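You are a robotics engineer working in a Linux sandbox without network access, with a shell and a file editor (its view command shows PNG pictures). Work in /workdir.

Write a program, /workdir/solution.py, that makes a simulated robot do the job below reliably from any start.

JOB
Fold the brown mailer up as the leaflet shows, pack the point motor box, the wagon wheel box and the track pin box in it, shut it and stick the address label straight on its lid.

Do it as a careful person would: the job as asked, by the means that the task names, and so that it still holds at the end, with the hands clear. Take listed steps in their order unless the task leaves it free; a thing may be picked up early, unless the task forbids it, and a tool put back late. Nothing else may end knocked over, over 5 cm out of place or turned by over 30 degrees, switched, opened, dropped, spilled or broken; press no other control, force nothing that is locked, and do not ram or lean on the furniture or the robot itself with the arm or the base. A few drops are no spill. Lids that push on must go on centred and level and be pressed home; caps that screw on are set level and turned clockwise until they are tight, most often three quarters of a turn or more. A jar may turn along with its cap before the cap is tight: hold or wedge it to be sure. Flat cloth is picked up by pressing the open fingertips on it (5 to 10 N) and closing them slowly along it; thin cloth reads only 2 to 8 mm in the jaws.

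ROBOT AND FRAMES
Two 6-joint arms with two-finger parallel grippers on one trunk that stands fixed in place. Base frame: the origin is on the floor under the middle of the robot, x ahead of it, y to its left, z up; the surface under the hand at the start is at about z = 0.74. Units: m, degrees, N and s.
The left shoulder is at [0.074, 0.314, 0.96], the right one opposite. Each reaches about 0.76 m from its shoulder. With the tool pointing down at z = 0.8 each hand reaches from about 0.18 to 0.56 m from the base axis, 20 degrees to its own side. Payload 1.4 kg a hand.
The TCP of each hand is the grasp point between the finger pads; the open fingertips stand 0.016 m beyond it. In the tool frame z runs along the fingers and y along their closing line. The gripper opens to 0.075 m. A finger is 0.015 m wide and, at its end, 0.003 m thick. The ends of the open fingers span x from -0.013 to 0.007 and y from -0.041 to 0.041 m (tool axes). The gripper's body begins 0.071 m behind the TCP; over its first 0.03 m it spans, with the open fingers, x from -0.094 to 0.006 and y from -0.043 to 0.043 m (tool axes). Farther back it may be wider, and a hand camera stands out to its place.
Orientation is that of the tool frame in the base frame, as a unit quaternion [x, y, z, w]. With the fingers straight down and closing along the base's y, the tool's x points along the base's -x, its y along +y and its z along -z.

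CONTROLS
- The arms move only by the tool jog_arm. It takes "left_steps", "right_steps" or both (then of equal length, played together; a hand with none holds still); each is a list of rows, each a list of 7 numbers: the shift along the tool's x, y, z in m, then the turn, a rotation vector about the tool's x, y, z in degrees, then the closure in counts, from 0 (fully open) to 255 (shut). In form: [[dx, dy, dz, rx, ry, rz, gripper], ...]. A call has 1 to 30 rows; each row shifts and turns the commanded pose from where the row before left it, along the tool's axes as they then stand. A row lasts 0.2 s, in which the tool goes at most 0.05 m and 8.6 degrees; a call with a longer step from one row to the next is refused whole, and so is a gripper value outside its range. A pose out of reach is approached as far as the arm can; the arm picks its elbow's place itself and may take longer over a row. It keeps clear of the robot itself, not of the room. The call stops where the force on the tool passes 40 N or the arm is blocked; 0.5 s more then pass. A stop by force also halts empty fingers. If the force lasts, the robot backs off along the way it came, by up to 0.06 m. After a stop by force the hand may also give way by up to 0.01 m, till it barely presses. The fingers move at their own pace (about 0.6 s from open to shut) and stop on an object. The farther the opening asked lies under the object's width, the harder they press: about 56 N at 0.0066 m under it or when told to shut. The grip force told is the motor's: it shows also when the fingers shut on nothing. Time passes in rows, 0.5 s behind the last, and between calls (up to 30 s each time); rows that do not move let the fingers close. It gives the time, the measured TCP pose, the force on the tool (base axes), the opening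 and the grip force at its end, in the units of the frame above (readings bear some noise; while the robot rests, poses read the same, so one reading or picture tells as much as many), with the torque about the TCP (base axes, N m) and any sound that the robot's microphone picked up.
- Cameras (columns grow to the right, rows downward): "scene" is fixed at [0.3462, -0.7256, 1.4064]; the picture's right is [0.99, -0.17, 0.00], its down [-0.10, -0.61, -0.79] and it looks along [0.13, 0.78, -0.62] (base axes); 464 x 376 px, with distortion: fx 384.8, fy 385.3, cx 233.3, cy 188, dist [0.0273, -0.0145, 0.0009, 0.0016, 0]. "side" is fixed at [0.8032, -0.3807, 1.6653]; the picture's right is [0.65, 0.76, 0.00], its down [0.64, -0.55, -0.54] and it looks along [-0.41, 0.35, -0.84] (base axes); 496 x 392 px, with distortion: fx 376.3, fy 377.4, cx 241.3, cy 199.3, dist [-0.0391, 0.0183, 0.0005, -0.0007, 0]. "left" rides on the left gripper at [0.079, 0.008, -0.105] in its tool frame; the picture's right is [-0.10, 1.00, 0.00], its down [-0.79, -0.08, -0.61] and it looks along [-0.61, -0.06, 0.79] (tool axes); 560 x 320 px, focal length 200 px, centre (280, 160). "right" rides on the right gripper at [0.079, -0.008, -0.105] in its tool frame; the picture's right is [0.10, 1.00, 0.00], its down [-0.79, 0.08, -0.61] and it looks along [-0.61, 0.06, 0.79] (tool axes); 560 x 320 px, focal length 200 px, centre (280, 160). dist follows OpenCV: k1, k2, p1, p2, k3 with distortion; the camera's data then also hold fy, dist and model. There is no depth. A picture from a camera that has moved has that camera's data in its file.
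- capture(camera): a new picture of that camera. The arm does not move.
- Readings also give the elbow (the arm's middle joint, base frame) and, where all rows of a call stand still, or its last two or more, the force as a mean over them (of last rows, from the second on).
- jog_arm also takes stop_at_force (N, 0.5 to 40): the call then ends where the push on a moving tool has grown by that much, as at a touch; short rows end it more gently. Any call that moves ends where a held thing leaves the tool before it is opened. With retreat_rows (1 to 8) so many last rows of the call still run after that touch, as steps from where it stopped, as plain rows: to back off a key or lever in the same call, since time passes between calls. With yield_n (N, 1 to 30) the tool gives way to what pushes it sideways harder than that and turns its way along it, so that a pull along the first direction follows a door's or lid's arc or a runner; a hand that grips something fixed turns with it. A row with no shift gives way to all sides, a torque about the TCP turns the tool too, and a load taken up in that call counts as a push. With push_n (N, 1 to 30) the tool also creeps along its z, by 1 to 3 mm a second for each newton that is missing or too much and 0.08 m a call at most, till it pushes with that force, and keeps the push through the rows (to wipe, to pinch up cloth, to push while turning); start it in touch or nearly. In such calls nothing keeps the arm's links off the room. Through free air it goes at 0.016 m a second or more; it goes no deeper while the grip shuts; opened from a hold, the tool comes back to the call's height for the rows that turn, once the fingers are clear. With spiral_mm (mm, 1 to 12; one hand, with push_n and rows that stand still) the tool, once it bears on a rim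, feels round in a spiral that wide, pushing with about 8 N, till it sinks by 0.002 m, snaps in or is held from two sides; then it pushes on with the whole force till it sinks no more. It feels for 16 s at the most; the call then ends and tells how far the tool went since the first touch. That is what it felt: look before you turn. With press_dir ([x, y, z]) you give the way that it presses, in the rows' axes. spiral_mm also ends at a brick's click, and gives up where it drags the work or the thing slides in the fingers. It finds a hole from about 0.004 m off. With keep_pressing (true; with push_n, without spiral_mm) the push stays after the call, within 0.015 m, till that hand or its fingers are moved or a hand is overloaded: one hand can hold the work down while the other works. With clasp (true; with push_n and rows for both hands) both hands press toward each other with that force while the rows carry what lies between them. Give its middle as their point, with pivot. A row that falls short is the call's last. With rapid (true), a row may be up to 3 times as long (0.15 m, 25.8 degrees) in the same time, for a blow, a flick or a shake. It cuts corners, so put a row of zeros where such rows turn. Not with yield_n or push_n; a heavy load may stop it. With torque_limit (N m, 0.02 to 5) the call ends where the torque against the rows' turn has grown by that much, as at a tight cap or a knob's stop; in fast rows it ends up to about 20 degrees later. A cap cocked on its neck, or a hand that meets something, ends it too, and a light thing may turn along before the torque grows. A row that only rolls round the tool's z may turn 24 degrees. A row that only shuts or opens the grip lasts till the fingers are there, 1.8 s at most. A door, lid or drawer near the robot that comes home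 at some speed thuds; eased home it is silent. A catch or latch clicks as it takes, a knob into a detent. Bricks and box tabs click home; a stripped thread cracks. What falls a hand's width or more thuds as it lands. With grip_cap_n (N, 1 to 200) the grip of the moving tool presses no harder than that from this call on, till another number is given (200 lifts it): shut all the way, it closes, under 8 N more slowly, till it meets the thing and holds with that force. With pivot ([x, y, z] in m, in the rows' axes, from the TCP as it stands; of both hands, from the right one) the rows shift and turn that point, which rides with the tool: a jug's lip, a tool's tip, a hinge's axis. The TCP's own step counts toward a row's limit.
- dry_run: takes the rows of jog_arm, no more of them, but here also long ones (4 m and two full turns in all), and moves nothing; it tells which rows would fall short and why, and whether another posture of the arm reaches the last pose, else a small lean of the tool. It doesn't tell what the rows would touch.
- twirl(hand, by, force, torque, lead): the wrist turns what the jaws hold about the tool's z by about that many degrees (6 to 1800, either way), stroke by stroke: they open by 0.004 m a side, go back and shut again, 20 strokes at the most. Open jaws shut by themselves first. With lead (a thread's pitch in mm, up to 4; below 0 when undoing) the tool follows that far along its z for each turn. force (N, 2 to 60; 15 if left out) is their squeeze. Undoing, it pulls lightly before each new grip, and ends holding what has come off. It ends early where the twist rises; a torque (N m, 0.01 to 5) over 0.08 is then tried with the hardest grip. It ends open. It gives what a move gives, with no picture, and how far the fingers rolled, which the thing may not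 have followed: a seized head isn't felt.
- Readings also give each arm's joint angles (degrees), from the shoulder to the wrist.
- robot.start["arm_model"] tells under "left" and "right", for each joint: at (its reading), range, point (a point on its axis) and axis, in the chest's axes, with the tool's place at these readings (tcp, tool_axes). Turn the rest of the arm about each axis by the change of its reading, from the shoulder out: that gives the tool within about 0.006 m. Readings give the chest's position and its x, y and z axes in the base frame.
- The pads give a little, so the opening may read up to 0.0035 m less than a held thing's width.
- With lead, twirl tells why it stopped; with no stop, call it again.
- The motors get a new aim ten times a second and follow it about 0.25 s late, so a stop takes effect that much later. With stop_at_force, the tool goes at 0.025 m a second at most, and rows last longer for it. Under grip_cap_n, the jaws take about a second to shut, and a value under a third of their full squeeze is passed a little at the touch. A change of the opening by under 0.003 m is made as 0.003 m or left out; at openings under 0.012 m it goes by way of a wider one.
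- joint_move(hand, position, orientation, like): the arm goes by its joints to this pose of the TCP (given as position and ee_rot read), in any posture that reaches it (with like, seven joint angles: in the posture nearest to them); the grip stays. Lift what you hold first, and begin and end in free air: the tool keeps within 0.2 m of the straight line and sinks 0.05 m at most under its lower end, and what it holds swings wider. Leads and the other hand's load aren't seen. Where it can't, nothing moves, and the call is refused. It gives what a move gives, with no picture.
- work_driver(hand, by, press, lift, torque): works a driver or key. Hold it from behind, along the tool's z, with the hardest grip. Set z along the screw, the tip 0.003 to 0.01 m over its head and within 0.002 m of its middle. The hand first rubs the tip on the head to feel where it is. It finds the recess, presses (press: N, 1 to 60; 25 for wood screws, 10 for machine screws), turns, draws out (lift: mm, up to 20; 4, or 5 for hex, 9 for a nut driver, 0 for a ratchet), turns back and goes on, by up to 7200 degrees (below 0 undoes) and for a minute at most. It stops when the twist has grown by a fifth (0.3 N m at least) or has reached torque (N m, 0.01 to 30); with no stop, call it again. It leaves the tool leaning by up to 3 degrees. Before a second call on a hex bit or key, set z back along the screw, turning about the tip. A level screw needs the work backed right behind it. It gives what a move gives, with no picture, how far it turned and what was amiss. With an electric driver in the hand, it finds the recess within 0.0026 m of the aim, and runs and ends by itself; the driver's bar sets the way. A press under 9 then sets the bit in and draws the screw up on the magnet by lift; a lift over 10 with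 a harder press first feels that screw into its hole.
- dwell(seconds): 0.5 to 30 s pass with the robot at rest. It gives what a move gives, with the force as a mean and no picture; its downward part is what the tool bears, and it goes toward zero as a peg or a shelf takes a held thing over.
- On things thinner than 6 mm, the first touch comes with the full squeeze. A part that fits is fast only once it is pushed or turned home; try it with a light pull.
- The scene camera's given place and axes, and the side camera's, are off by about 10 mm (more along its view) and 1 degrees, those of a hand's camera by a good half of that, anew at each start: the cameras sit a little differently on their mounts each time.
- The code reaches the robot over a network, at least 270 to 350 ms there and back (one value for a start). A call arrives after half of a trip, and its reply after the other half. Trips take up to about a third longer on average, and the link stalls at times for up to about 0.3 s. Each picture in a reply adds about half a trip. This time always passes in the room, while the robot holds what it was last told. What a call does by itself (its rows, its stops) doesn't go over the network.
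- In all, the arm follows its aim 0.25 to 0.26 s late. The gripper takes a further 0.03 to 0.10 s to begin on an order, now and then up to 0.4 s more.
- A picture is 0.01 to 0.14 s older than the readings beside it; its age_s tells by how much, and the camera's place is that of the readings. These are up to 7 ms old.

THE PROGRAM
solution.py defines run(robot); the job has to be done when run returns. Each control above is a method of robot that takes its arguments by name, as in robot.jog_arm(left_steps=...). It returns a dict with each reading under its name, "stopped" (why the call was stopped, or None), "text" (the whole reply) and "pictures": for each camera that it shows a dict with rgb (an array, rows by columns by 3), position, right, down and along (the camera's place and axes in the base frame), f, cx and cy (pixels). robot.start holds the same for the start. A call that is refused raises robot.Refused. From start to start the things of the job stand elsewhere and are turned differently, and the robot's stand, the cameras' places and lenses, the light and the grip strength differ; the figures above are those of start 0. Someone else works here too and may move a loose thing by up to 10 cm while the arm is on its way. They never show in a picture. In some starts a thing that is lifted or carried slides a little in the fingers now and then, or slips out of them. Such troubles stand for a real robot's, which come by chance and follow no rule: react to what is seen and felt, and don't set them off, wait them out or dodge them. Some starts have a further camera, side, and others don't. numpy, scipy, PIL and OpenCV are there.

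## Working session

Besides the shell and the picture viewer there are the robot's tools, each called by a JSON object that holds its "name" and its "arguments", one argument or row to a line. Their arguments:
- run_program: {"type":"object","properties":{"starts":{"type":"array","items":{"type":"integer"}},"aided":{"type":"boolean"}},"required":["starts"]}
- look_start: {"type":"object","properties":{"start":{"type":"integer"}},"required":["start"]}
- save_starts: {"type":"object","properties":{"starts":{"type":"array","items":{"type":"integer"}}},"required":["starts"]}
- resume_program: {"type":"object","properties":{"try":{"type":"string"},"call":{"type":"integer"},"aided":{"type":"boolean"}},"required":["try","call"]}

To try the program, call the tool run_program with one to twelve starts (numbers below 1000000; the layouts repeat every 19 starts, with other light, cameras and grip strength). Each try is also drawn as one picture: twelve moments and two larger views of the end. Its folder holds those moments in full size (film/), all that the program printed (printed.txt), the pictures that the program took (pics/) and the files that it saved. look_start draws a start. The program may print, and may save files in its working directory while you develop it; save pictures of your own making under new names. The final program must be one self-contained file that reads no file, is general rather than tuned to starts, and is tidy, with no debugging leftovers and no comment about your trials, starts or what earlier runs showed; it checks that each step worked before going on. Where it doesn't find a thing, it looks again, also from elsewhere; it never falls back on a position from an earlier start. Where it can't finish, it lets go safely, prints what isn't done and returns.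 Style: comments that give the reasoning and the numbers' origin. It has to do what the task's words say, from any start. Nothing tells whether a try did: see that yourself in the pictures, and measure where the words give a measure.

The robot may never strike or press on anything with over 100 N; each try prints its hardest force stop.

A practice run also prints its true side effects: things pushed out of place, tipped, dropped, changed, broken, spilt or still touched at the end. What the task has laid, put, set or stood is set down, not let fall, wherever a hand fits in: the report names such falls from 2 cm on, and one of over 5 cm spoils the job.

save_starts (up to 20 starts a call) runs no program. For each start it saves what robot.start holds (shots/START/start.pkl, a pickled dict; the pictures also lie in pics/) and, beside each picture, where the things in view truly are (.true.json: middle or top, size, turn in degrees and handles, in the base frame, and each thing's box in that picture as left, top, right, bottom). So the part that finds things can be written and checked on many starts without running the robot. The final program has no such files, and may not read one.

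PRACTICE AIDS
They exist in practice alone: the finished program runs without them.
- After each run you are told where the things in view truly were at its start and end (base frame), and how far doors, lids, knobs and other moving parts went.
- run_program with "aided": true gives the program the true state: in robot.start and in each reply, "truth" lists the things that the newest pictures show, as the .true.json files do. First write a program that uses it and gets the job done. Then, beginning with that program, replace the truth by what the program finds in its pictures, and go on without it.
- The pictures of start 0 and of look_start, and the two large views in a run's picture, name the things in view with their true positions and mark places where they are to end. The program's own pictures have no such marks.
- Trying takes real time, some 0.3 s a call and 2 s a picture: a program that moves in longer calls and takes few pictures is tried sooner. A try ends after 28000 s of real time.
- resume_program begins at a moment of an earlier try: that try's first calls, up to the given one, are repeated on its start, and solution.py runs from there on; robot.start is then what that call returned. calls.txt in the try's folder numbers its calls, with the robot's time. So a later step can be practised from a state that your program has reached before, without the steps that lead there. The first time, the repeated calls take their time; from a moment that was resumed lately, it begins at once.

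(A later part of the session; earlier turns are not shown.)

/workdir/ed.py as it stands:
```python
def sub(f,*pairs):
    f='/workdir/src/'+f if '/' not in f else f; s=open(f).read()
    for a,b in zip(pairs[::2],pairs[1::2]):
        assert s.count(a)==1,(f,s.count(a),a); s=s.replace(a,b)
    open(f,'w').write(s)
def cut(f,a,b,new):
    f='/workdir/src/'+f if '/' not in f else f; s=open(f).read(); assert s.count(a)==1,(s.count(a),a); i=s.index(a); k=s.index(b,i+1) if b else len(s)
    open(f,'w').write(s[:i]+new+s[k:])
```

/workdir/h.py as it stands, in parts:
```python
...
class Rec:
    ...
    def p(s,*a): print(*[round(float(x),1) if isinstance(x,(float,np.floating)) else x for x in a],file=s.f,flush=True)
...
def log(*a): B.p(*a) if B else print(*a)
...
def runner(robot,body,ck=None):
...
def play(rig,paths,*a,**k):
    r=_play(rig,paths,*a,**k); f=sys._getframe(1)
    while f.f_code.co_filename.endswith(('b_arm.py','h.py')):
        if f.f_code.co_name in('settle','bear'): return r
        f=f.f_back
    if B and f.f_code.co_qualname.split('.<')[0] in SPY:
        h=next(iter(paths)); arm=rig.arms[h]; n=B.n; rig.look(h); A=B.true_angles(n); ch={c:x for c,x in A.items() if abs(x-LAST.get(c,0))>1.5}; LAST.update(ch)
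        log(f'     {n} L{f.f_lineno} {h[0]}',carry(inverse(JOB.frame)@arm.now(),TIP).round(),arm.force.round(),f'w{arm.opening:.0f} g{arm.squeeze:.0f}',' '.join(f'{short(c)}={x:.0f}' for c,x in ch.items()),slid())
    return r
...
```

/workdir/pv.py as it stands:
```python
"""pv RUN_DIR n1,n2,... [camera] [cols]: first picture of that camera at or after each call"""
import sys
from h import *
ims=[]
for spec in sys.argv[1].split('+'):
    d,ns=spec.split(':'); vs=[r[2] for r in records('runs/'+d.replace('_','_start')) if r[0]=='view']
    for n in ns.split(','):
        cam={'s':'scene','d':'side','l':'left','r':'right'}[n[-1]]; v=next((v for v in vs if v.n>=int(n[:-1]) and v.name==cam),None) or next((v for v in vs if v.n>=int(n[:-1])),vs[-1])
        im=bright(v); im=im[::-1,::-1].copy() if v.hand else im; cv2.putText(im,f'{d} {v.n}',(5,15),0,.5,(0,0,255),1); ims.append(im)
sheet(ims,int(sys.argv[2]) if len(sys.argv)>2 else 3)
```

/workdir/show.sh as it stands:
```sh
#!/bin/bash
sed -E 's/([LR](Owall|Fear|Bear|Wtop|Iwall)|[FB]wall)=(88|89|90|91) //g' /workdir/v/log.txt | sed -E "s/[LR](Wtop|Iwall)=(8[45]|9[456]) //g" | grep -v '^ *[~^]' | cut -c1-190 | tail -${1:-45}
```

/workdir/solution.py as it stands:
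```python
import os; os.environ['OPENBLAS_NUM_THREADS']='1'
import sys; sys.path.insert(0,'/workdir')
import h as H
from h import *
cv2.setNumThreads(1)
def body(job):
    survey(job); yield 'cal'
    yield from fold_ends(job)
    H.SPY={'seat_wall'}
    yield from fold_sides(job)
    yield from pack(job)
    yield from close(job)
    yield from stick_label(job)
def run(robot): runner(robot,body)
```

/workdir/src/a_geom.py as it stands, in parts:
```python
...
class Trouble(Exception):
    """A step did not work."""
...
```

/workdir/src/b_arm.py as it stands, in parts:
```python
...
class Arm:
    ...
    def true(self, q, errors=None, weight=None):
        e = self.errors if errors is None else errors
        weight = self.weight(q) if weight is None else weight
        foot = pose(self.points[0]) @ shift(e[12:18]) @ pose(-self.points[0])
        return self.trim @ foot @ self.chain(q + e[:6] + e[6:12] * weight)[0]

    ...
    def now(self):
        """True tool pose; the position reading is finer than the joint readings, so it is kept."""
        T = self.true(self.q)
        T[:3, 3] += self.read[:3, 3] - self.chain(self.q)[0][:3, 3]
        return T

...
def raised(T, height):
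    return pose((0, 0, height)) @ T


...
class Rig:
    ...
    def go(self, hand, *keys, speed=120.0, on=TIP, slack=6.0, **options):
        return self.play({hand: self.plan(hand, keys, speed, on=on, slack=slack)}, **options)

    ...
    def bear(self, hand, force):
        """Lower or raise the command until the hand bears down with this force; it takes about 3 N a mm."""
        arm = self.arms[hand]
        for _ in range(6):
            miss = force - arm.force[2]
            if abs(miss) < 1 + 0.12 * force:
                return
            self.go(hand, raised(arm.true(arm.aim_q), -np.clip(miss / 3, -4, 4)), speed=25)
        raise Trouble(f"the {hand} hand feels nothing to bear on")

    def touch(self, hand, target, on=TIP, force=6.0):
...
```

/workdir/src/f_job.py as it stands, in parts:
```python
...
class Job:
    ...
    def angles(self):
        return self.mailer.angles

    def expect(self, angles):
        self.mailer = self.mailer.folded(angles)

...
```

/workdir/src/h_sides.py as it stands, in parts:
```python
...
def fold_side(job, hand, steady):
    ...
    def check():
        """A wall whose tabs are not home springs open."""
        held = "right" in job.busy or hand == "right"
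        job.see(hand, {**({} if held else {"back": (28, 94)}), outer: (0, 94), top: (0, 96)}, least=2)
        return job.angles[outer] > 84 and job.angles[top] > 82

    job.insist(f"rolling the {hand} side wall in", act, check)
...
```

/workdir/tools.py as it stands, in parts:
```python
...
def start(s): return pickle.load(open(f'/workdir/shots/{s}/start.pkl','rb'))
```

```bash
cd /workdir && cat src/j_close.py src/k_label.py
```

```text
# ---------------------------------------------------------------- closing

LID_X = HALF_X + WALL               # the lid's crease on the flat blank
TUCK_X = LID_X + LID
WINGS = [hand + " wing" for hand in HANDS]


def wing_key(job, hand, lid, wing):
    """On a wing from its tip and slightly from outside; this one grip serves to turn both wing and lid."""
    k = SIDE[hand]
    panel = job.mailer.folded({"lid": lid, hand + " wing": wing}).panel(hand + " wing")
    return panel @ astride((LID_X + 62, k * (LID_Y + 43), CARD / 2), (-cosd(33), -k * sind(33), 0), (-sind(33), k * cosd(33), 0))


def fold_wings(job):
    """Turn both wings in and lower the lid until they stand inside the side walls, which then hold them."""
    rig = job.rig

    def key(hand, lid=None, wing=None):
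        return wing_key(job, hand, job.angles["lid"] if lid is None else lid, job.angles[hand + " wing"] if wing is None else wing)

    def sweep(lid, wing):
        ends = [(job.angles["lid"], lid)] + [(job.angles[name], job.angles[name] if wing is None else wing) for name in WINGS]
        steps = np.linspace(*np.transpose(ends), 2 + int(np.ptp(ends, axis=1).max() / 5))[1:]
        rig.both({hand: [key(hand, step[0], step[1 + i]) for step in steps] for i, hand in enumerate(HANDS)}, 120, 15)
        job.expect(dict(zip(("lid", *WINGS), steps[-1])))

    def act():
        shift_mailer(job, lambda: closing_station(job), move_tray)
        for hand in HANDS:
            job.approach(hand, lambda: withdrawn(key(hand), 45), 30, ranges={"lid": job.angles["lid"] + np.array([-8, 8])})
            job.busy.add(hand)
        rig.both({hand: [key(hand)] for hand in HANDS}, 80)
        for hand in HANDS:
            rig.pinch(hand, 0.8, 4.5)
        if job.angles["lid"] < 12:
            sweep(62, None)         # so that the lid will rest at some 30 degrees, and keep the wings in
        sweep(10, None)
        sweep(10, 90.5)
        sweep(44, 90.3)
        rig.play({hand: [(arm.aim_q, 24)] for hand, arm in job.arms.items()}, may_stop=True)
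        rig.both({hand: [withdrawn(key(hand), 45)] for hand in HANDS}, 80, 15)
        job.busy.clear()
        job.expect({"lid": 31, **dict.fromkeys(WINGS, 87)})

    def check():
        job.see("left", {"lid": (-8, 60), **dict.fromkeys(WINGS, (-4, 96))}, least=3, doubt=3)
        return min(job.angles[name] for name in WINGS) > 76 and job.angles["lid"] > 20

    job.insist("turning the wings in", act, check)


def tuck_key(job, lid, tuck):
    """On the tuck flap from its left edge, so that the last joint turns it."""
    return job.mailer.folded({"lid": lid, "tuck": tuck}).panel("tuck") @ astride((TUCK_X + 44, 62, CARD / 2), (0, -1, 0), (1, 0, 0))


def crease_tuck(job):
    """Bend the tuck flap until it stands at about 50 degrees; a right fingertip keeps the lid from giving way."""
    rig = job.rig

    def prop(back):
        point = carry(unfold({**job.angles, "lid": job.angles["lid"] + 1})["lid"], (LID_X + 30, -35, -back))
        return job.frame @ tool(point, (0, 30), 90, CORNER + (0, 2, 0))

    def beside():
        """The wrist does not turn as far back as the flap stands; the closing jaws gather it in."""
        keys = [tuck_key(job, job.angles["lid"], tuck) for tuck in (job.angles["tuck"], max(job.angles["tuck"], 14))]
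        return pose(keys[0][:3, 3], keys[1][:3, :3])

    def act():
        job.approach("right", lambda: prop(20), 0)
        rig.go("right", prop(0), speed=40)
        rig.settle("right")
        job.busy.add("right")
        tuck = max(job.angles["tuck"], 14)
        job.approach("left", lambda: withdrawn(beside(), 40), 40, like=(10, 50, 110, -50, 10, 110),
                     ranges={name: job.angles[name] + np.array([-8, 8]) for name in ("lid", "tuck")}, doubt=3)
        rig.go("left", beside(), (tuck_key(job, job.angles["lid"] + 2, tuck), 10), speed=60, slack=20)
        rig.pinch("left", 0.8, 4.5)
        job.expect({"lid": 41, "tuck": 54})
        rig.go("left", *(tuck_key(job, 41, a) for a in (*np.linspace(tuck, 98, 7)[1:], 84, 70, 54)), speed=70, slack=20)
        job.release("left", 25, 40)
        rig.go("right", prop(30))
        job.busy.clear()
        job.expect({"lid": 39, "tuck": 52})

    def check():
        job.see("left", {"lid": (20, 70), "tuck": (-10, 90)}, least=2)
        return job.angles["tuck"] > 38 and job.angles["lid"] < 53

    job.insist("creasing the tuck flap", act, check)


def vee_key(job, lid, tuck, lean=None, opening=None):
    """The left hand's open fingertips on the outside of lid and tuck flap: closing, they bend the flap and leave the lid be.

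    With lean and opening given, only the fingertip on the lid is kept in place.
    """
    panels = unfold({"back": 90, "lid": lid, "tuck": tuck})
    on_tuck, on_lid = carry(panels["tuck"], (TUCK_X + 48, 20, 0)), carry(panels["lid"], (TUCK_X - 36, 20, 0))
    point, finger = (on_tuck, -1) if lean is None else (on_lid, 1)
    if lean is None:
        span, normal = on_lid - on_tuck, panels["lid"][:3, 2]
        lean = max(0, np.degrees(np.arctan2(span[2], span[0])))
        opening = np.clip(span @ normal / (normal @ (cosd(lean), 0, sind(lean))), 0 if tuck > 70 else 58, OPEN)
    R = turn((0, -lean, 0)) @ fork((0, 0, 0), 0, 25, -90)[:3, :3]
    return job.frame @ pose(point - R @ (CORNER + (0, finger * opening / 2, 0)), R), opening


def tuck_in(job):
    """Bend the tuck flap to 120 degrees, at which its tip passes inside the front wall, and lower the lid.

    The light mailer slides back under this push until it meets a right fingertip, whose place then tells where it is.
    """
    rig, arm, stop = job.rig, job.arms["left"], job.arms["right"]

    def behind(frame, back, z=64):
        return frame @ pose((HALF_X + 4 + back, -22, z), turn((0, 10, 0))) @ fork((0, 0, 0), 0, 52, 90, CORNER)

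    def push(way, force):
        keys = [vee_key(job, *step) for step in way]
        job.expect(dict(zip(("lid", "tuck"), way[-1])))
        rig.both({"left": [(arm.pressing(T, frame[:3, :3] @ (force, 0, -1.5)), opening) for T, opening in keys],
                  "right": [stop.pressing(behind(frame, 0), -0.6 * force * frame[:3, 0])]}, 50, 15)
        for _ in range(2):
            slid = (carry(stop.now(), CORNER) - carry(behind(frame, 0), CORNER)) @ frame[:3, 0]
            job.mailer = Mailer(frame @ pose((slid, 0, 0)), job.angles)
            miss = carry(vee_key(job, *way[-1])[0], TIP) - carry(arm.now(), TIP)
            if np.linalg.norm(miss) > 1.5:
                rig.go("left", pose(miss) @ arm.true(arm.aim_q), speed=30, slack=15)

    job.approach("right", lambda: behind(job.frame, 10, 90), 0)
    rig.go("right", behind(job.frame, 10), behind(job.frame, 0), speed=50)
    rig.settle("right")
    job.busy.add("right")
    lid, tuck = job.angles["lid"], job.angles["tuck"]
    job.approach("left", lambda: vee_key(job, lid - 1, tuck - 15)[0], vee_key(job, lid - 1, tuck - 15)[1])
    frame, lid = job.frame, max(lid, 41)
    push([(lid, tuck), (lid + 0.5, (tuck + 80) / 2), (max(lid, 43), 80)], 1.5)
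    push([(max(lid, 44), 95), (max(lid, 45), 108)], 2)
    push([(max(lid, 46), 120)], 2)
    push([(max(lid, 52), 119), (56, 118), (60, 116)], 2)
    rig.both({"left": [vee_key(job, 61, 115, 28, 58), vee_key(job, 63, 115, 12, OPEN)], "right": [behind(frame, 10)]}, 50)
    job.expect({"lid": 63, "tuck": 105})
    job.busy = {"left"}
    rig.go("right", withdrawn(behind(frame, 15), 70), slack=30)
    job.park("right")
    rig.go("left", *(vee_key(job, a, 90, np.interp(a, (63, 90), (12, 0)), OPEN) for a in (70, 77, 84, 90)), speed=50)
    job.expect({"lid": 86, "tuck": 90})
    job.lift("left")


def press_lid(job):
    """The flap's friction holds the lid wherever it is left, so its front edge is pressed down onto the walls."""
    def key(z):
        return job.frame @ tool((-38, 0, z), (12, -12))

    job.approach("left", lambda: key(110), 0)
    job.rig.go("left", key(TOP + 8), key(TOP), speed=40)
    job.rig.bear("left", 10)
    job.expect({"lid": 91})
    job.lift("left")


def closing_station(job):
    """Far enough out for the hands to lie level beside the lid, and near enough to reach behind it."""
    return job.station((468, -10, 0), (5, 12, 2))


def close(job):
    def act():
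        if job.angles["lid"] < 75 and not (job.angles["tuck"] > 38 and job.angles["lid"] < 53):
            crease_tuck(job)
        if job.angles["lid"] < 75:
            tuck_in(job)
        press_lid(job)

    def check():
        job.see("left", {"lid": (25, 94), "tuck": (20, 110)}, least=2)
        return job.angles["lid"] > 88 and job.angles["tuck"] > 80

    fold_wings(job)
    yield "wings"
    crease_tuck(job)
    yield "tuck"
    job.insist("shutting the lid", act, check)
    job.expect({"lid": 91, "tuck": 90})
    yield "shut"


# ---------------------------------------------------------------- the label

GRIP_X = -31.0      # where the fingertips take the label, from its middle: 9 mm in from its free end


def label_key(frame, x, z, grip):
    """The right hand with its fingertips at (x, z) of a label's frame, diving steeply and skewed in the jaws' plane."""
    dive, skew, camera = grip
    return frame @ pose((x, 0, z), turn((0, dive, 0)) @ turn((0, 0, skew))) @ astride((0, 0, 0), (1, 0, 0), (0, camera, 0))


def label_place(job):
    """As on the leaflet: upright, a little right of the lid's middle."""
    return job.frame @ level(0, -20, 0, TOP)


def peel_label(job):
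    rig, label = job.rig, job.label
    job.spot(label, "right", fixed=True)

    def room(grip):
        return min(job.rating("right", [(label_key(frame, x, z, grip), job.mailer) for x, z in way], opening,
                              ("fingers label", *FINGERS_ON_CARD), 6, 8)
                   for frame, way, opening in ((label.frame, ((-60, 5), (GRIP_X, 0), (-70, 80)), 20),
                                               (label_place(job), ((-15, 60), (GRIP_X, 6), (-70, 20)), 6)))

    grip = max(((dive, skew, camera) for skew in (0, 12, -12, 24, -24) for dive in (45, 52, 38) for camera in (-1, 1)), key=room)
    B_LOG("    grip", round(room(grip)) - 9 * (grip != (45, 0, -1)), grip)
    job.approach("right", lambda: label_key(label.frame, -60, 5, grip), 20, thing=label)
    job.spot(label, "right")
    rig.go("right", label_key(label.frame, -50, 0, grip))
    rig.settle("right")
    rig.go("right", label_key(label.frame, GRIP_X, 0, grip), speed=40)
    rig.settle("right")
    rig.grasp("right", 0)
    rig.go("right", *(label_key(label.frame, x, z, grip) for x, z in ((GRIP_X - 4, 12), (-48, 35), (-72, 80))), speed=40)
    return grip


def lay_label(job, grip):
    """The hanging far end touches first; the rest is laid down after it, and held while the fingers slide off the glue."""
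    rig = job.rig

    def key(x, z):
        return label_key(label_place(job), GRIP_X + x, z, grip)

    def holder(z):
        return label_place(job) @ tool((25, 0, z), (-5, -35), -90)

    job.approach("right", lambda: key(0, 80), 0)
    job.busy.add("right")
    rig.go("right", key(15, 55), speed=40)
    rig.settle("right")
    rig.go("right", *(key(x, z) for x, z in ((15, 42), (10, 30), (4, 16), (0, 6))), speed=40)
    job.approach("left", lambda: holder(25), 0)
    rig.touch("left", holder(0), force=8)
    rig.grasp("right", 6, may_stop=True)
    rig.go("right", key(-9, 5), key(-21, 5), speed=20)
    rig.go("right", key(-43, 20), speed=40)
    job.busy.clear()
    job.lift("left")


def smooth_label(job):
    """Press it on from the end that sticks to the end that is free; the fingers do not slide, which would ruck it."""
    def key(x, z):
        return label_place(job) @ tool((x, 0, z), (10, -15))

    job.approach("left", lambda: key(30, 20), 40)
    for x in (30, 15, 0, -15, -30):
        job.rig.go("left", key(x, 16), key(x, 1), job.arms["left"].pressing(key(x, 0), -8 * UP), speed=50)
        job.rig.go("left", key(x, 16))


def stick_label(job):
    grip = peel_label(job)
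    yield "peeled"
    lay_label(job, grip)
    yield "laid"
    smooth_label(job)
    job.park()
    yield "stuck"
```

{"name": "run_program", "arguments": {
  "starts": [19,25,29],
  "aided": true
}}

```text
start 19: the program ran to its end; ended at 688 s after 455 calls; force stops 0; side effects: none; picture: runs/082_start19/film.png
truly, at the start (base frame, m): brown mailer middle [0.381, -0.015, 0.741], turned -90.0 degrees; point motor box middle [0.573, 0.392, 0.754], turned -5.0 degrees; brown mailer inside top [0.385, -0.015, 0.743], turned -90.0 degrees; wagon wheel box middle [0.565, 0.311, 0.754], turned -5.0 degrees; track pin box middle [0.557, 0.229, 0.754], turned -5.0 degrees; address label middle [0.507, -0.368, 0.815], turned -97.0 degrees; brown mailer front wall middle [0.288, -0.016, 0.741], turned to 0.0 degrees (shut 90.0, open 0.0); brown mailer right front ear middle [0.291, -0.131, 0.741], turned to -0.0 degrees (shut 90.0, open 0.0); brown mailer right outer wall middle [0.382, -0.145, 0.741], turned to -0.0 degrees (shut 90.0, open 0.0); brown mailer right wall top middle [0.383, -0.185, 0.741], turned to 0.0 degrees (shut 90.0, open 0.0); brown mailer left front ear middle [0.289, 0.099, 0.741], turned to -0.0 degrees (shut 90.0, open 0.0); brown mailer right inner wall middle [0.383, -0.225, 0.741], turned to 0.0 degrees (shut 90.0, open 0.0); brown mailer right back ear middle [0.474, -0.13, 0.741], turned to 0.0 degrees (shut 90.0, open 0.0); brown mailer back wall middle [0.474, -0.015, 0.741], turned to -0.0 degrees (shut 90.0, open 0.0); brown mailer left outer wall middle [0.38, 0.115, 0.741], turned to -0.0 degrees (shut 90.0, open 0.0); brown mailer left wall top middle [0.38, 0.154, 0.741], turned to 0.0 degrees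 (shut 90.0, open 0.0)
truly, at the end (base frame, m): brown mailer middle [0.377, -0.008, 0.778], turned -91.0 degrees; point motor box middle [0.573, 0.392, 0.754], turned -5.0 degrees; brown mailer inside top [0.381, -0.008, 0.776], turned -91.0 degrees; wagon wheel box middle [0.565, 0.311, 0.754], turned -5.0 degrees; track pin box middle [0.558, 0.229, 0.754], turned -5.0 degrees; address label middle [0.507, -0.368, 0.815], turned -97.0 degrees; brown mailer left inner wall middle [0.38, 0.201, 0.778], turned to 0.0 degrees (shut 90.0, open 0.0); brown mailer left wall top middle [0.379, 0.162, 0.778], turned to 0.6 degrees (shut 90.0, open 0.0); brown mailer left outer wall middle [0.378, 0.122, 0.778], turned to 0.0 degrees (shut 90.0, open 0.0); brown mailer left front ear middle [0.375, 0.082, 0.826], turned to 89.0 degrees (shut 90.0, open 0.0); order board middle [0.565, 0.313, 0.743], turned -5.0 degrees; brown mailer left back ear middle [0.457, 0.08, 0.767], turned to 91.2 degrees (shut 90.0, open 0.0); brown mailer front wall middle [0.354, -0.008, 0.842], turned to 87.7 degrees (shut 90.0, open 0.0); brown mailer right inner wall middle [0.374, -0.217, 0.778], turned to -0.1 degrees (shut 90.0, open 0.0); brown mailer left lid wing middle [0.549, 0.099, 0.742], turned to -0.5 degrees (shut 90.0, open 0.0); label feeder middle [0.55, -0.373, 0.777], turned -97.0 degrees
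truly, parts that move: brown mailer front wall turns from 90 (shut) to 0 (open) degrees: 0 at the start, 0 to 155.1 on the way, 87.7 at the end; brown mailer right front ear turns from 90 (shut) to 0 (open) degrees: -0 at the start, -50.2 to 161.3 on the way, 89 at the end; brown mailer right outer wall turns from 90 (shut) to 0 (open) degrees: -0 at the start, -0.1 to 0.8 on the way, 0.3 at the end; brown mailer right wall top turns from 90 (shut) to 0 (open) degrees: 0 at the start, 0 to 0.9 on the way, 0.7 at the end; brown mailer left front ear turns from 90 (shut) to 0 (open) degrees: -0 at the start, -50.2 to 160.8 on the way, 89 at the end; brown mailer right inner wall turns from 90 (shut) to 0 (open) degrees: 0 at the start, -0.1 to 0 on the way, -0.1 at the end; brown mailer right back ear turns from 90 (shut) to 0 (open) degrees: 0 at the start, 0 to 165.4 on the way, 89.2 at the end; brown mailer back wall turns from 90 (shut) to 0 (open) degrees: -0 at the start, -0 to 92.4 on the way, 39.2 at the end

start 25: the program ran to its end; ended at 1603 s after 1151 calls; force stops 0; side effects: parcel pins broken; parcel pins was dropped, not set down; track pin box was let fall 5 cm into its place; picture: runs/082_start25/film.png
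truly, at the start (base frame, m): brown mailer middle [0.265, -0.067, 0.741], turned -111.0 degrees; point motor box middle [0.327, 0.282, 0.754], turned 124.0 degrees; brown mailer inside top [0.269, -0.068, 0.743], turned -111.0 degrees; wagon wheel box middle [0.395, 0.328, 0.754], turned 124.0 degrees; track pin box middle [0.463, 0.374, 0.754], turned 124.0 degrees; address label middle [0.375, -0.424, 0.815], turned -68.0 degrees; brown mailer front wall middle [0.179, -0.034, 0.741], turned to 0.0 degrees (shut 90.0, open 0.0); brown mailer back wall middle [0.352, -0.1, 0.741], turned to -0.0 degrees (shut 90.0, open 0.0); brown mailer left outer wall middle [0.311, 0.055, 0.741], turned to -0.0 degrees (shut 90.0, open 0.0); brown mailer left front ear middle [0.22, 0.073, 0.741], turned to -0.0 degrees (shut 90.0, open 0.0); brown mailer left back ear middle [0.392, 0.008, 0.741], turned to 0.0 degrees (shut 90.0, open 0.0); brown mailer right outer wall middle [0.219, -0.189, 0.741], turned to -0.0 degrees (shut 90.0, open 0.0); brown mailer left inner wall middle [0.339, 0.129, 0.741], turned to 0.0 degrees (shut 90.0, open 0.0); brown mailer left wall top middle [0.325, 0.092, 0.741], turned to 0.0 degrees (shut 90.0, open 0.0); brown mailer right back ear middle [0.31, -0.207, 0.741], turned to 0.0 degrees (shut 90.0, open 0.0); brown mailer right wall top middle [0.205, -0.226, 0.741], turned to 0.0 degrees (shut 90.0, open 0.0)
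truly, at the end (base frame, m): brown mailer middle [0.489, -0.025, 0.741], turned -92.0 degrees; track pin box middle [0.503, -0.025, 0.784], turned 176.0 degrees; address label middle [0.375, -0.424, 0.815], turned -68.0 degrees; brown mailer lid middle [0.491, -0.025, 0.827], turned to 75.5 degrees (shut 90.0, open 0.0); brown mailer tuck flap middle [0.41, -0.022, 0.822], turned to 45.5 degrees (shut 90.0, open 0.0); brown mailer front wall middle [0.433, -0.023, 0.778], turned to 91.0 degrees (shut 90.0, open 0.0); brown mailer left lid wing middle [0.488, 0.058, 0.801], turned to 88.9 degrees (shut 90.0, open 0.0); brown mailer left wall top middle [0.492, 0.065, 0.814], turned to 93.1 degrees (shut 90.0, open 0.0); brown mailer right lid wing middle [0.482, -0.107, 0.801], turned to 88.9 degrees (shut 90.0, open 0.0); brown mailer right wall top middle [0.486, -0.115, 0.814], turned to 92.9 degrees (shut 90.0, open 0.0); brown mailer back wall middle [0.545, -0.027, 0.778], turned to 91.0 degrees (shut 90.0, open 0.0); brown mailer left outer wall middle [0.492, 0.069, 0.778], turned to 89.6 degrees (shut 90.0, open 0.0); brown mailer right outer wall middle [0.486, -0.118, 0.778], turned to 89.6 degrees (shut 90.0, open 0.0); mailer leaflet middle [0.764, 0.002, 0.873], turned -103.0 degrees; label feeder middle [0.415, -0.407, 0.777], turned -68.0 degrees; order board middle [0.394, 0.327, 0.743], turned 124.0 degrees
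truly, parts that move: brown mailer front wall turns from 90 (shut) to 0 (open) degrees: 0 at the start, 0 to 152.1 on the way, 91 at the end; brown mailer back wall turns from 90 (shut) to 0 (open) degrees: -0 at the start, -0 to 92.4 on the way, 91 at the end; brown mailer left outer wall turns from 90 (shut) to 0 (open) degrees: -0 at the start, -0.5 to 90.3 on the way, 89.6 at the end; brown mailer left front ear turns from 90 (shut) to 0 (open) degrees: -0 at the start, -40.8 to 160.5 on the way, 89.5 at the end; brown mailer left back ear turns from 90 (shut) to 0 (open) degrees: 0 at the start, 0 to 161.6 on the way, 89.5 at the end; brown mailer right outer wall turns from 90 (shut) to 0 (open) degrees: -0 at the start, -3.4 to 90.3 on the way, 89.6 at the end; brown mailer left inner wall turns from 90 (shut) to 0 (open) degrees: 0 at the start, 0 to 111.1 on the way, 85.5 at the end; brown mailer left wall top turns from 90 (shut) to 0 (open) degrees: 0 at the start, -2.1 to 98.3 on the way, 93.1 at the end

start 29: the program ran to its end; ended at 1016 s after 703 calls; force stops 1, the hardest at 40 N; side effects: parcel left side is still touched; parcel left inner is still touched; parcel right dust is still touched; picture: runs/082_start29/film.png
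truly, at the start (base frame, m): brown mailer middle [0.404, -0.066, 0.741], turned -109.0 degrees; point motor box middle [0.59, 0.319, 0.754], turned 55.0 degrees; brown mailer inside top [0.408, -0.067, 0.743], turned -109.0 degrees; wagon wheel box middle [0.657, 0.271, 0.754], turned 55.0 degrees; track pin box middle [0.723, 0.224, 0.754], turned 55.0 degrees; address label middle [0.527, -0.417, 0.815], turned -69.0 degrees; brown mailer right outer wall middle [0.362, -0.189, 0.741], turned to -0.0 degrees (shut 90.0, open 0.0); brown mailer right wall top middle [0.35, -0.227, 0.741], turned to 0.0 degrees (shut 90.0, open 0.0); brown mailer right front ear middle [0.28, -0.146, 0.741], turned to -0.0 degrees (shut 90.0, open 0.0); brown mailer right inner wall middle [0.337, -0.264, 0.741], turned to 0.0 degrees (shut 90.0, open 0.0); brown mailer right back ear middle [0.454, -0.205, 0.741], turned to 0.0 degrees (shut 90.0, open 0.0); brown mailer front wall middle [0.316, -0.036, 0.741], turned to 0.0 degrees (shut 90.0, open 0.0); brown mailer back wall middle [0.492, -0.096, 0.741], turned to -0.0 degrees (shut 90.0, open 0.0); brown mailer right lid wing middle [0.543, -0.229, 0.741], turned to 0.0 degrees (shut 90.0, open 0.0); brown mailer lid middle [0.579, -0.125, 0.741], turned to -0.0 degrees (shut 90.0, open 0.0); brown mailer left front ear middle [0.355, 0.072, 0.741], turned to -0.0 degrees (shut 90.0, open 0.0)
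truly, at the end (base frame, m): brown mailer middle [0.356, -0.01, 0.742], turned -89.0 degrees; point motor box middle [0.59, 0.319, 0.754], turned 55.0 degrees; brown mailer inside top [0.36, -0.009, 0.743], turned -89.0 degrees; wagon wheel box middle [0.657, 0.271, 0.754], turned 55.0 degrees; track pin box middle [0.723, 0.224, 0.754], turned 55.0 degrees; address label middle [0.527, -0.417, 0.815], turned -69.0 degrees; brown mailer left inner wall middle [0.354, 0.077, 0.78], turned to 98.2 degrees (shut 90.0, open 0.0); brown mailer left outer wall middle [0.353, 0.084, 0.779], turned to 89.7 degrees (shut 90.0, open 0.0); brown mailer left front ear middle [0.322, 0.08, 0.778], turned to 89.5 degrees (shut 90.0, open 0.0); brown mailer left wall top middle [0.354, 0.08, 0.816], turned to 82.1 degrees (shut 90.0, open 0.0); brown mailer right inner wall middle [0.361, -0.218, 0.744], turned to 4.0 degrees (shut 90.0, open 0.0); brown mailer right wall top middle [0.36, -0.179, 0.742], turned to -0.6 degrees (shut 90.0, open 0.0); brown mailer right outer wall middle [0.359, -0.14, 0.742], turned to 0.3 degrees (shut 90.0, open 0.0); brown mailer front wall middle [0.298, -0.011, 0.778], turned to 88.8 degrees (shut 90.0, open 0.0); brown mailer left lid wing middle [0.41, 0.1, 0.87], turned to -1.2 degrees (shut 90.0, open 0.0); brown mailer back wall middle [0.412, -0.008, 0.779], turned to 89.6 degrees (shut 90.0, open 0.0)
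truly, parts that move: brown mailer right outer wall turns from 90 (shut) to 0 (open) degrees: -0 at the start, -0.5 to 1.6 on the way, 0.3 at the end; brown mailer right wall top turns from 90 (shut) to 0 (open) degrees: 0 at the start, -1.9 to 1.1 on the way, -0.6 at the end; brown mailer right front ear turns from 90 (shut) to 0 (open) degrees: -0 at the start, -48 to 161 on the way, 89 at the end; brown mailer right inner wall turns from 90 (shut) to 0 (open) degrees: 0 at the start, 0 to 4.9 on the way, 4 at the end; brown mailer right back ear turns from 90 (shut) to 0 (open) degrees: 0 at the start, 0 to 164.1 on the way, 90.3 at the end; brown mailer front wall turns from 90 (shut) to 0 (open) degrees: 0 at the start, 0 to 154.4 on the way, 88.8 at the end; brown mailer back wall turns from 90 (shut) to 0 (open) degrees: -0 at the start, -0 to 92.4 on the way, 89.6 at the end; brown mailer right lid wing turns from 90 (shut) to 0 (open) degrees: 0 at the start, 0 to 0.4 on the way, 0.3 at the end
```

```bash
cd /workdir; ./sl 82 14 19; ./sl 82 75 25 | tail -62; ./sl 82 26 29
```

```text
== 082_start19
 !! rolling the left side wall in: the left hand feels nothing to bear on
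[443] check LOST {}
 !! rolling the left side wall in: the mailer is not to be seen in the shape expected
[447] check LOST {}
 !! rolling the left side wall in: the mailer is not to be seen in the shape expected
[451] check LOST {}
 !! rolling the left side wall in: the mailer is not to be seen in the shape expected
[455] check LOST {}
 !! rolling the left side wall in: the mailer is not to be seen in the shape expected
 File "/workdir/src/h_sides.py", line 189, in fold_sides
 File "/workdir/src/h_sides.py", line 165, in fold_side
 File "/workdir/src/f_job.py", line 268, in insist
lib.Defeat: rolling the left side wall in

[692] check 4v 0.74/496 e[-4 3 1] Louter=91/90 Ltop=1/88 Linner=1/92
 704 L134 l [12 91 28] [0 1 0] w16 g0 Linner=94 Ltop=86 slid[0 -3 0]
 709 L136 l [15 90 31] [0 1 0] w9 g7 
 711 L137 l [19 90 24] [-3 2 8] w10 g8 front=88 
 716 L140 l [16 89 28] [1 -1 -1] w24 g0 
 718 L141 l [16 89 106] [0 0 0] w30 g0 
[723] check 4v 0.75/520 e[-4 3 1] Louter=90/90 Ltop=93/85
CHECK left 723 1000s cpu78 [366 -55] -2
 touch right 5.6 [-1 1 5]
[757] nip 2v 0.74/242 moved[1.1 3.1 0.9] e[-6 3 1] Rinner=4/7
[759] check 2v 0.71/226 e[-6 2 1] Router=-1/-2 Rtop=3/0
[775] nip 2v 0.72/236 e[-6 2 1] Rinner=5/8
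 NOTE 785 right hand out of reach, appro row 14 (row 14: the arm would meet the other arm; short by 0.006 m and 2.0 degre
 !! rolling the right side wall in: the move was stopped: right hand out of reach, approached as far as the arm can
 NOTE 787 left hand out of reach, approa row 1 (row 1: the arm would meet the other arm; short by 0.01 m and 0.0 degrees)
 !! rolling the right side wall in: the left hand finds no free way to [319 372 966]
[795] check 2v 0.75/617 moved[-3.7 18.8 -2.1] e[-3 3 1] Router=36 Rtop=7
[808] approach 1v 0.86/182 e[-4 4 1] Rinner=8/14
 STOP 815 stopped in row 6 (right hand): the held thing left the tool; the commanded pose is now the measured one
 819 L134 r [11 -89 27] [1 0 0] w16 g0 Router=90 Rtop=69 Rinner=108 slid[-3 82 3]
 822 L136 r [14 -89 31] [0 0 0] w10 g5 Rinner=110 
 824 L137 r [17 -90 23] [-2 0 4] w10 g3 Rtop=78 Rinner=103 
 NOTE 827 heard click, click
 829 L140 r [18 -92 31] [0 0 0] w25 g0 Rtop=86 Rinner=94 
 831 L141 r [16 -88 106] [1 -1 0] w30 g0 
[836] check 4v 0.73/439 e[-5 3 1] Router=89/90 Rtop=90/86
CHECK tray 838 1201s cpu89 [361 26] 1
[841] approach 1v 0.77/236 e[-4 4 1] Ltop=90/85
[853] check 1v 0.69/207 e[-4 6 1] Ltop=90/84 Linner=90/96
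[875] approach 1v 0.95/168 e[-4 5 1] Ltop=90/84 Linner=90/96
[893] approach 1v 0.72/218 moved[5.5 0.3 0.1] e[-3 6 1] Ltop=90/84 Linner=90/96
CHECK motor 898 1273s cpu93 [472 -12] 0
[918] approach 1v 0.98/173 e[-4 6 1] Ltop=90/84 Linner=90/96
[935] approach 1v 0.76/245 moved[2.8 0.8 0.2] e[-3 6 1] Ltop=90/84 Linner=90/96
CHECK wheel 940 1319s cpu95 [474 -12] 0
 NOTE 958 heard crack
[961] approach 1v 0.94/168 e[-5 5 1] Ltop=90/84 Linner=90/96
 !! packing the track pin box: it has slipped out of the fingers
[969] approach 1v 0.80/198 e[-3 6 1] Ltop=90/84 Linner=90/96
CHECK pin 1006 1391s cpu100 [474 -12] 0
[1008] approach 1v 0.74/227 e[-3 8 1] Ltop=90/84 Linner=90/96
[1021] check 1v 0.61/191 e[-4 6 1] Ltop=90/83 Linner=90/96
[1024] approach 2v 0.64/398 e[-4 6 2] lid=-1/-1 Ltop=90/83 Linner=90/96
[1029] approach 2v 0.69/406 e[-5 7 2] lid=-2/-1 Ltop=90/83 Linner=90/96
[1046] check 4v 0.70/566 moved[3.4 -2.5 0.6] e[-5 6 1] lid=44/43 Lwing=86/88 Rwing=89/88
CHECK wings 1046 1464s cpu106 [470 -11] 0
[1056] approach 2v 0.64/326 e[-5 6 1] lid=46/43 tuck=-4/-1
[1065] check 2v 0.77/427 moved[2.2 -3.3 -1.2] e[-3 5 1] lid=41/41 tuck=43/40
CHECK tuck 1065 1504s cpu109 [473 -15] -1
[1078] approach 2v 0.65/206 e[-3 6 1] 
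[1104] approach 4v 0.60/630 moved[2.8 -4.3 0.2] e[-4 7 2] front=86/91 lid=86/71 tuck=90/57
[1114] check 2v 0.76/369 e[-4 5 1] front=86/91 lid=77/76 tuck=48/46
[1116] approach 1v 0.87/169 e[-4 5 1] front=86/91
[1127] check 3v 0.74/506 e[-4 6 1] front=86/91 lid=76/75 tuck=48/46
[1129] approach 1v 0.87/168 e[-3 7 1] front=86/91
[1138] check 2v 0.77/370 e[-4 5 1] front=86/91 lid=77/76 tuck=47/46
[1140] approach 1v 0.86/166 e[-3 5 1] front=86/91
[1151] check 2v 0.76/368 e[-4 5 1] front=86/91 lid=76/76 tuck=47/46
 File "/workdir/src/j_close.py", line 189, in close
 File "/workdir/src/f_job.py", line 268, in insist
lib.Defeat: shutting the lid

== 082_start29
 592 L134 l [10 93 29] [1 -1 -2] w16 g1 RFear=89 RBear=90 front=89 LFear=90 Linner=102 Ltop=72 Louter=90 LBear=90 tilt2
 597 L136 l [13 91 29] [-2 2 0] w10 g5 back=91 Linner=104 Ltop=76 slid[1 -5 0]
 599 L137 l [15 89 22] [-4 6 10] w11 g10 Linner=101 Ltop=79 slid[0 -2 -1]
 NOTE 601 heard click, click
 606 L140 l [20 85 29] [-1 0 -2] w24 g0 Linner=98 Ltop=82 slid[-3 2 1]
 608 L141 l [19 87 108] [1 0 0] w30 g0 
[613] check 4v 0.74/503 moved[2.2 1.9 -4.2] e[6 4 1] Louter=90/90 Ltop=94/82
CHECK left 613 840s cpu77 [361 -10] 1
[615] approach 1v 0.60/121 e[6 6 1] Ltop=90/82 Linner=90/98
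[629] approach 1v 0.83/119 moved[0.7 -3.3 0.5] e[8 2 1] Ltop=90/82 Linner=90/98
[644] nip 2v 0.78/252 moved[1.6 4.6 0.6] e[8 2 1] Ltop=90/82 Linner=90/98 Rinner=1/2
[646] check 2v 0.79/256 e[8 2 1] Ltop=90/82 Linner=90/98 Router=0/0 Rtop=1/-2
[648] approach 1v 0.83/104 e[8 3 0] Ltop=90/82 Linner=90/98
[661] nip 2v 0.79/257 e[7 2 1] Ltop=90/82 Linner=90/98 Rinner=2/3
[663] check 2v 0.80/259 e[7 4 1] Ltop=90/82 Linner=90/98 Router=0/0 Rtop=2/0
[665] approach 1v 0.86/115 e[7 3 1] Ltop=90/82 Linner=90/98
[681] nip 2v 0.82/266 e[8 3 1] Ltop=90/82 Linner=90/98 Rinner=2/3
[683] check 2v 0.80/263 e[7 3 0] Ltop=90/82 Linner=90/98 Router=0/0 Rtop=1/0
[685] approach 1v 0.81/105 e[7 4 0] Ltop=90/82 Linner=90/98
[701] nip 2v 0.80/256 e[7 3 1] Ltop=90/82 Linner=90/98 Rinner=3/4
[703] check 2v 0.80/255 e[7 4 1] Ltop=90/82 Linner=90/98 Router=0/0 Rtop=2/-1
 File "/workdir/src/h_sides.py", line 191, in fold_sides
 File "/workdir/src/h_sides.py", line 165, in fold_side
 File "/workdir/src/f_job.py", line 268, in insist
lib.Defeat: rolling the right side wall in
```

```bash
cd /workdir && ./sl 82 40 19 | head -28; echo; ./sl 82 200 25 | head -62 | grep -v "approach\|hold"
```

```text
== 082_start19
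[203] drive 1v 0.92/256 moved[-12.6 -1.1 -6.3] e[-3 -3 0] 
[205] check 1v 0.91/258 e[-5 -3 -1] 
[233] check 1v 0.91/197 moved[2.9 0.3 0.5] e[-5 -3 -1] 
CHECK back 233 325s cpu27 [432 -2] 0
[251] nip 3v 0.83/604 e[-6 -4 -1] front=12/12
 touch right 5.5 [-2 -5 25]
[273] check 2v 0.88/340 moved[2.8 2.4 -1.4] e[-5 -3 -1] front=46/47
[276] approach 1v 0.61/94 e[-5 -2 -1] 
 touch right 6.2 [0 -2 20]
[294] fold 1v 0.64/96 e[-5 -2 -1] front=150/142 LFear=0/-9 RFear=0/-9
[304] check 4v 0.87/630 e[-4 -3 -1] front=85/86 LFear=0/-16 RFear=-15/-16
 touch right 6.9 [1 -3 21]
[327] fold 2v 0.72/245 e[-5 -3 -1] front=155/148 LFear=0/-27 RFear=-15/-27
[337] check 4v 0.88/634 e[-3 -2 -1] front=90/91 LFear=0/-26 RFear=-25/-26
CHECK front 337 461s cpu41 [440 3] -2
[338] drag 1v 0.78/150 e[-4 -3 -1] 
[341] approach 1v 0.69/161 e[-4 -3 0] LFear=0/-26
[350] check 1v 0.73/228 e[-5 -2 -1] LFear=0/-26
[363] approach 4v 0.85/785 e[-5 -2 -1] LFear=-25/-25
[368] approach 4v 0.84/780 e[-6 -2 -1] LFear=-25/-25
[381] check 4v 0.82/879 e[-6 -3 -1] front=89/90 LFear=89/89
[392] approach 1v 0.92/137 e[-4 0 -1] RFear=-25/-25
[406] check 4v 0.81/1046 moved[0.8 -2.7 0 ] e[-5 -2 -1] front=89/90 RFear=89/89
CHECK twisted 406 568s cpu55 [364 -10] -1
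[408] approach 1v 0.75/126 e[-6 -3 -1] back=34/34
[421] hold_back_up 2v 0.75/359 e[-6 -2 0] back=90/91
 !! rolling the left side wall in: the left hand feels nothing to bear on

== 082_start25
CHECK cal 33 51s cpu12 [261 -65] -20
[85] check 1v 0.96/249 e[-4 3 1] 
[112] check 1v 0.96/242 e[-4 3 1] 
[155] check 1v 0.97/258 e[-4 3 1] 
[174] nip 4v 0.90/582 moved[1.7 -2.6 0.1] e[-5 2 1] LBear=7/8
[195] fold 1v 0.77/73 moved[1.3 -3.8 0.5] e[-4 1 1] 
[203] check 2v 0.95/379 moved[0.1 2.6 0.6] e[-5 3 1] LBear=89/90
[221] nip 4v 0.92/783 e[-4 1 1] RBear=11/11
[239] fold 1v 0.70/84 moved[-2.5 0.6 0.3] e[-7 3 1] RBear=152/161
[248] check 3v 0.89/492 moved[2.9 -1.3 0.4] e[-4 2 1] RBear=89/92
CHECK ears 248 338s cpu27 [320 -44] 12
[266] check 2v 0.79/446 moved[2.8 1.4 0.7] e[-5 3 1] back=26/26
[313] check 1v 0.88/300 e[-3 4 1] 
[331] check 2v 0.84/412 e[-4 3 1] back=38/38
[348] drive 1v 0.94/255 moved[-15 1.8 -7.4] e[0 5 1] 
[350] check 1v 0.87/248 e[-2 5 1] 
[377] check 1v 0.92/270 e[-3 7 1] 
CHECK back 377 480s cpu36 [431 -1] 0
[397] nip 3v 0.86/568 moved[3.2 0.1 0.2] e[-5 6 1] front=4/5
[423] check 2v 0.89/389 moved[10.1 0.9 -5.1] e[-3 5 1] front=16/17
[446] check 2v 0.86/379 moved[4.3 1.7 -2.2] e[-3 5 2] front=45/47
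 touch right 5.7 [-1 -2 22]
[468] fold 1v 0.66/101 e[-6 5 1] front=150/142 LFear=0/-8 RFear=0/-8
[478] check 4v 0.85/704 e[-4 5 1] front=85/86 LFear=-7/-15 RFear=-14/-15
 touch right 5.9 [2 -2 20]
[498] fold 2v 0.75/335 e[-4 6 1] front=156/147 LFear=-7/-25 RFear=-14/-25
[508] check 4v 0.83/710 moved[10.6 1.6 -3.4] e[-4 6 1] front=87/88 LFear=-13/-19 RFear=-18/-19
CHECK front 508 640s cpu55 [459 3] -11
[509] drag 1v 0.84/302 e[-2 6 1] LFear=-13/-19
[520] check 1v 0.85/366 moved[0.1 4.3 0 ] e[-3 4 1] LFear=-13/-19
[546] check 4v 0.81/1023 e[-4 4 0] front=86/87 LFear=89/89
[569] check 2v 0.85/566 e[-3 4 1] front=86/86 RFear=90/90
CHECK twisted 569 740s cpu64 [364 -48] -2
[600] nip 2v 0.85/333 e[-4 3 1] Linner=4/5
[602] check 2v 0.87/337 e[-4 3 1] Louter=0/0 Ltop=2/-2
[618] nip 2v 0.85/331 e[-5 4 1] Linner=5/8
[635] lift_side 3v 0.79/689 moved[-3.7 -4.2 4.5] e[-5 2 1] TILT2 Louter=34 Ltop=7/3 Linner=6/14 RBear=89/95
 STOP 642 stopped in row 6 (left hand): the held thing left the tool; the commanded pose is now the measured one
 646 L134 l [11 91 26] [0 -1 -1] w16 g2 front=86 back=90 Louter=90 LFear=90 LBear=90 Linner=102 Ltop=72 RBear=90 
 STOP 651 stopped in row 1 (left hand): the held thing left the tool; the commanded pose is now the measured one
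 652 L136 l [11 91 28] [-3 2 0] w9 g54 Linner=111 Ltop=69 RBear=92 slid[0 -4 1]
 653 L136 l [11 91 28] [-3 2 0] w9 g54 
 655 L137 l [11 88 23] [-8 4 18] w9 g54 slid[1 -4 0]
 657 L140 l [13 87 28] [-1 0 0] w25 g0 Linner=97 RBear=90 slid[1 5 -1]
 659 L141 l [11 90 102] [0 1 -1] w30 g0 Louter=51 Linner=64 Ltop=51 RFear=89 slid[0 3 0]
[662] check 2v 0.79/368 moved[6.2 2.9 -5 ] e[-7 2 1] Louter=52/51 Ltop=57/51 Linner=56/64
 674 L134 l [11 89 28] [1 -1 0] w16 g0 Louter=90 Linner=103 Ltop=76 slid[-1 -4 0]
 678 L136 l [14 90 30] [0 -1 0] w10 g2 Ltop=78 
 NOTE 680 heard click, click
 680 L137 l [17 90 22] [0 1 2] w10 g2 Linner=100 Ltop=80 
 685 L140 l [15 92 29] [1 -1 -1] w25 g0 Linner=92 Ltop=88 slid[-1 3 0]
```

```bash
cd /workdir && cat > mk <<'EOF'
#!/usr/bin/env python3
"""mk 'body' | mk RUN_START:tag 'body' [RUN_START:tag 'body' ...]   ('>stage' in a body runs all stages from there on)"""
import sys,re
ST=['fold_ends','fold_sides','pack','close','stick_label']
a=sys.argv[1:]; a=['',a[0]] if len(a)==1 else a
s="import os; os.environ['OPENBLAS_NUM_THREADS']='1'\nimport sys; sys.path.insert(0,'/workdir')\nimport h as H\nfrom h import *\ncv2.setNumThreads(1)\n"; cases=[]
for i,(ck,body) in enumerate(zip(a[::2],a[1::2])):
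    body=re.sub(r'>(\w+)(?:\.\.(\w+))?$',lambda m:'\n'.join(f'yield from {x}(job)' for x in ST[ST.index(m[1]):ST.index(m[2] or ST[-1])+1]),body)
    s+=f"def body{i}(job):\n"+''.join('    '+l+'\n' for l in body.split('\n')); p=None
    if ck:
        d,t=ck.split(':'); p=f"/workdir/runs/{d.replace('_','_start')}/ck_{t}.pkl"
        print(d,[l[:22] for l in open(p.rsplit('/',1)[0]+'/log.txt') if l.startswith('CHECK '+t+' ')])
    cases.append(f"({p!r},body{i})")
open('/workdir/solution.py','w').write(s+f"def run(robot): pick(robot,[{','.join(cases)}])\n")
EOF
cat >> h.py <<'EOF'

def pick(robot,cases):
    ck,body=min(cases,key=lambda c:abs((pickle.load(open(c[0],'rb'))[1].rig.reply['t'] if c[0] else 0)-robot.start['t'])); runner(robot,body,ck)
EOF
cat > e1.py <<'EOF'
from ed import *
sub('b_arm.py','''        for _ in range(6):
            miss = force - arm.force[2]
            if abs(miss) < 1 + 0.12 * force:
                return
            self.go(hand, raised(arm.true(arm.aim_q), -np.clip(miss / 3, -4, 4)), speed=25)
        raise Trouble(f"the {hand} hand feels nothing to bear on")
''','''        for attempt in range(8):
            miss = force - arm.force[2]
            B_LOG("      bear", 10 * (attempt < 3), force, arm.force, arm.now()[2, 3])
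            if abs(miss) < (1 + 0.12 * force) * max(1, attempt / 3):
                return
            self.go(hand, raised(arm.true(arm.aim_q), -np.clip(miss / 3, -4, 4)), speed=25)
        raise Trouble(f"the {hand} hand feels nothing to bear on")
''')
sub('h_sides.py','''        held = "right" in job.busy or hand == "right"
''','''        held = "right" in job.busy or hand == "right"
        if not held and job.angles["back"] > 50:
            job.expect({"back": 39})
''')
EOF
python3 e1.py; sed -n 945,962p runs/082_start25/calls.txt | cut -c1-150; python3 pv.py 082_25:946l,950l,959l,960s 2
./mk 082_19:twisted "H.SPY={'nip'}
>fold_sides" 082_29:left "H.SPY={'nip'}
grip_wall(job,'left'); job.release('right'); job.park('right'); carry_along(job, 'left', lambda: wall_key(job, 'left'), side_station(job, 'right', 10)); yield 'held'
H.SPLIT={'nip':1}
nip(job, leaf_flap(job,'right'))" 082_25:tuck "H.SPY={'tuck_in'}
tuck_in(job)"
```

```text
945 1318.0 s jog_arm
946 1319.0 s jog_arm
947 1320.0 s jog_arm
948 1321.1 s jog_arm
949 1322.3 s jog_arm
950 1323.3 s jog_arm
951 1323.7 s capture
952 1325.0 s jog_arm
953 1326.1 s jog_arm
954 1327.1 s jog_arm
955 1328.1 s jog_arm
956 1329.6 s jog_arm
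957 1331.0 s jog_arm
958 1332.4 s jog_arm
959 1333.7 s jog_arm
960 1337.5 s jog_arm
961 1337.8 s capture
962 1339.1 s jog_arm
082_19 ['CHECK twisted 406 568s']
082_29 ['CHECK left 613 840s cp']
082_25 ['CHECK tuck 1065 1504s ']
```

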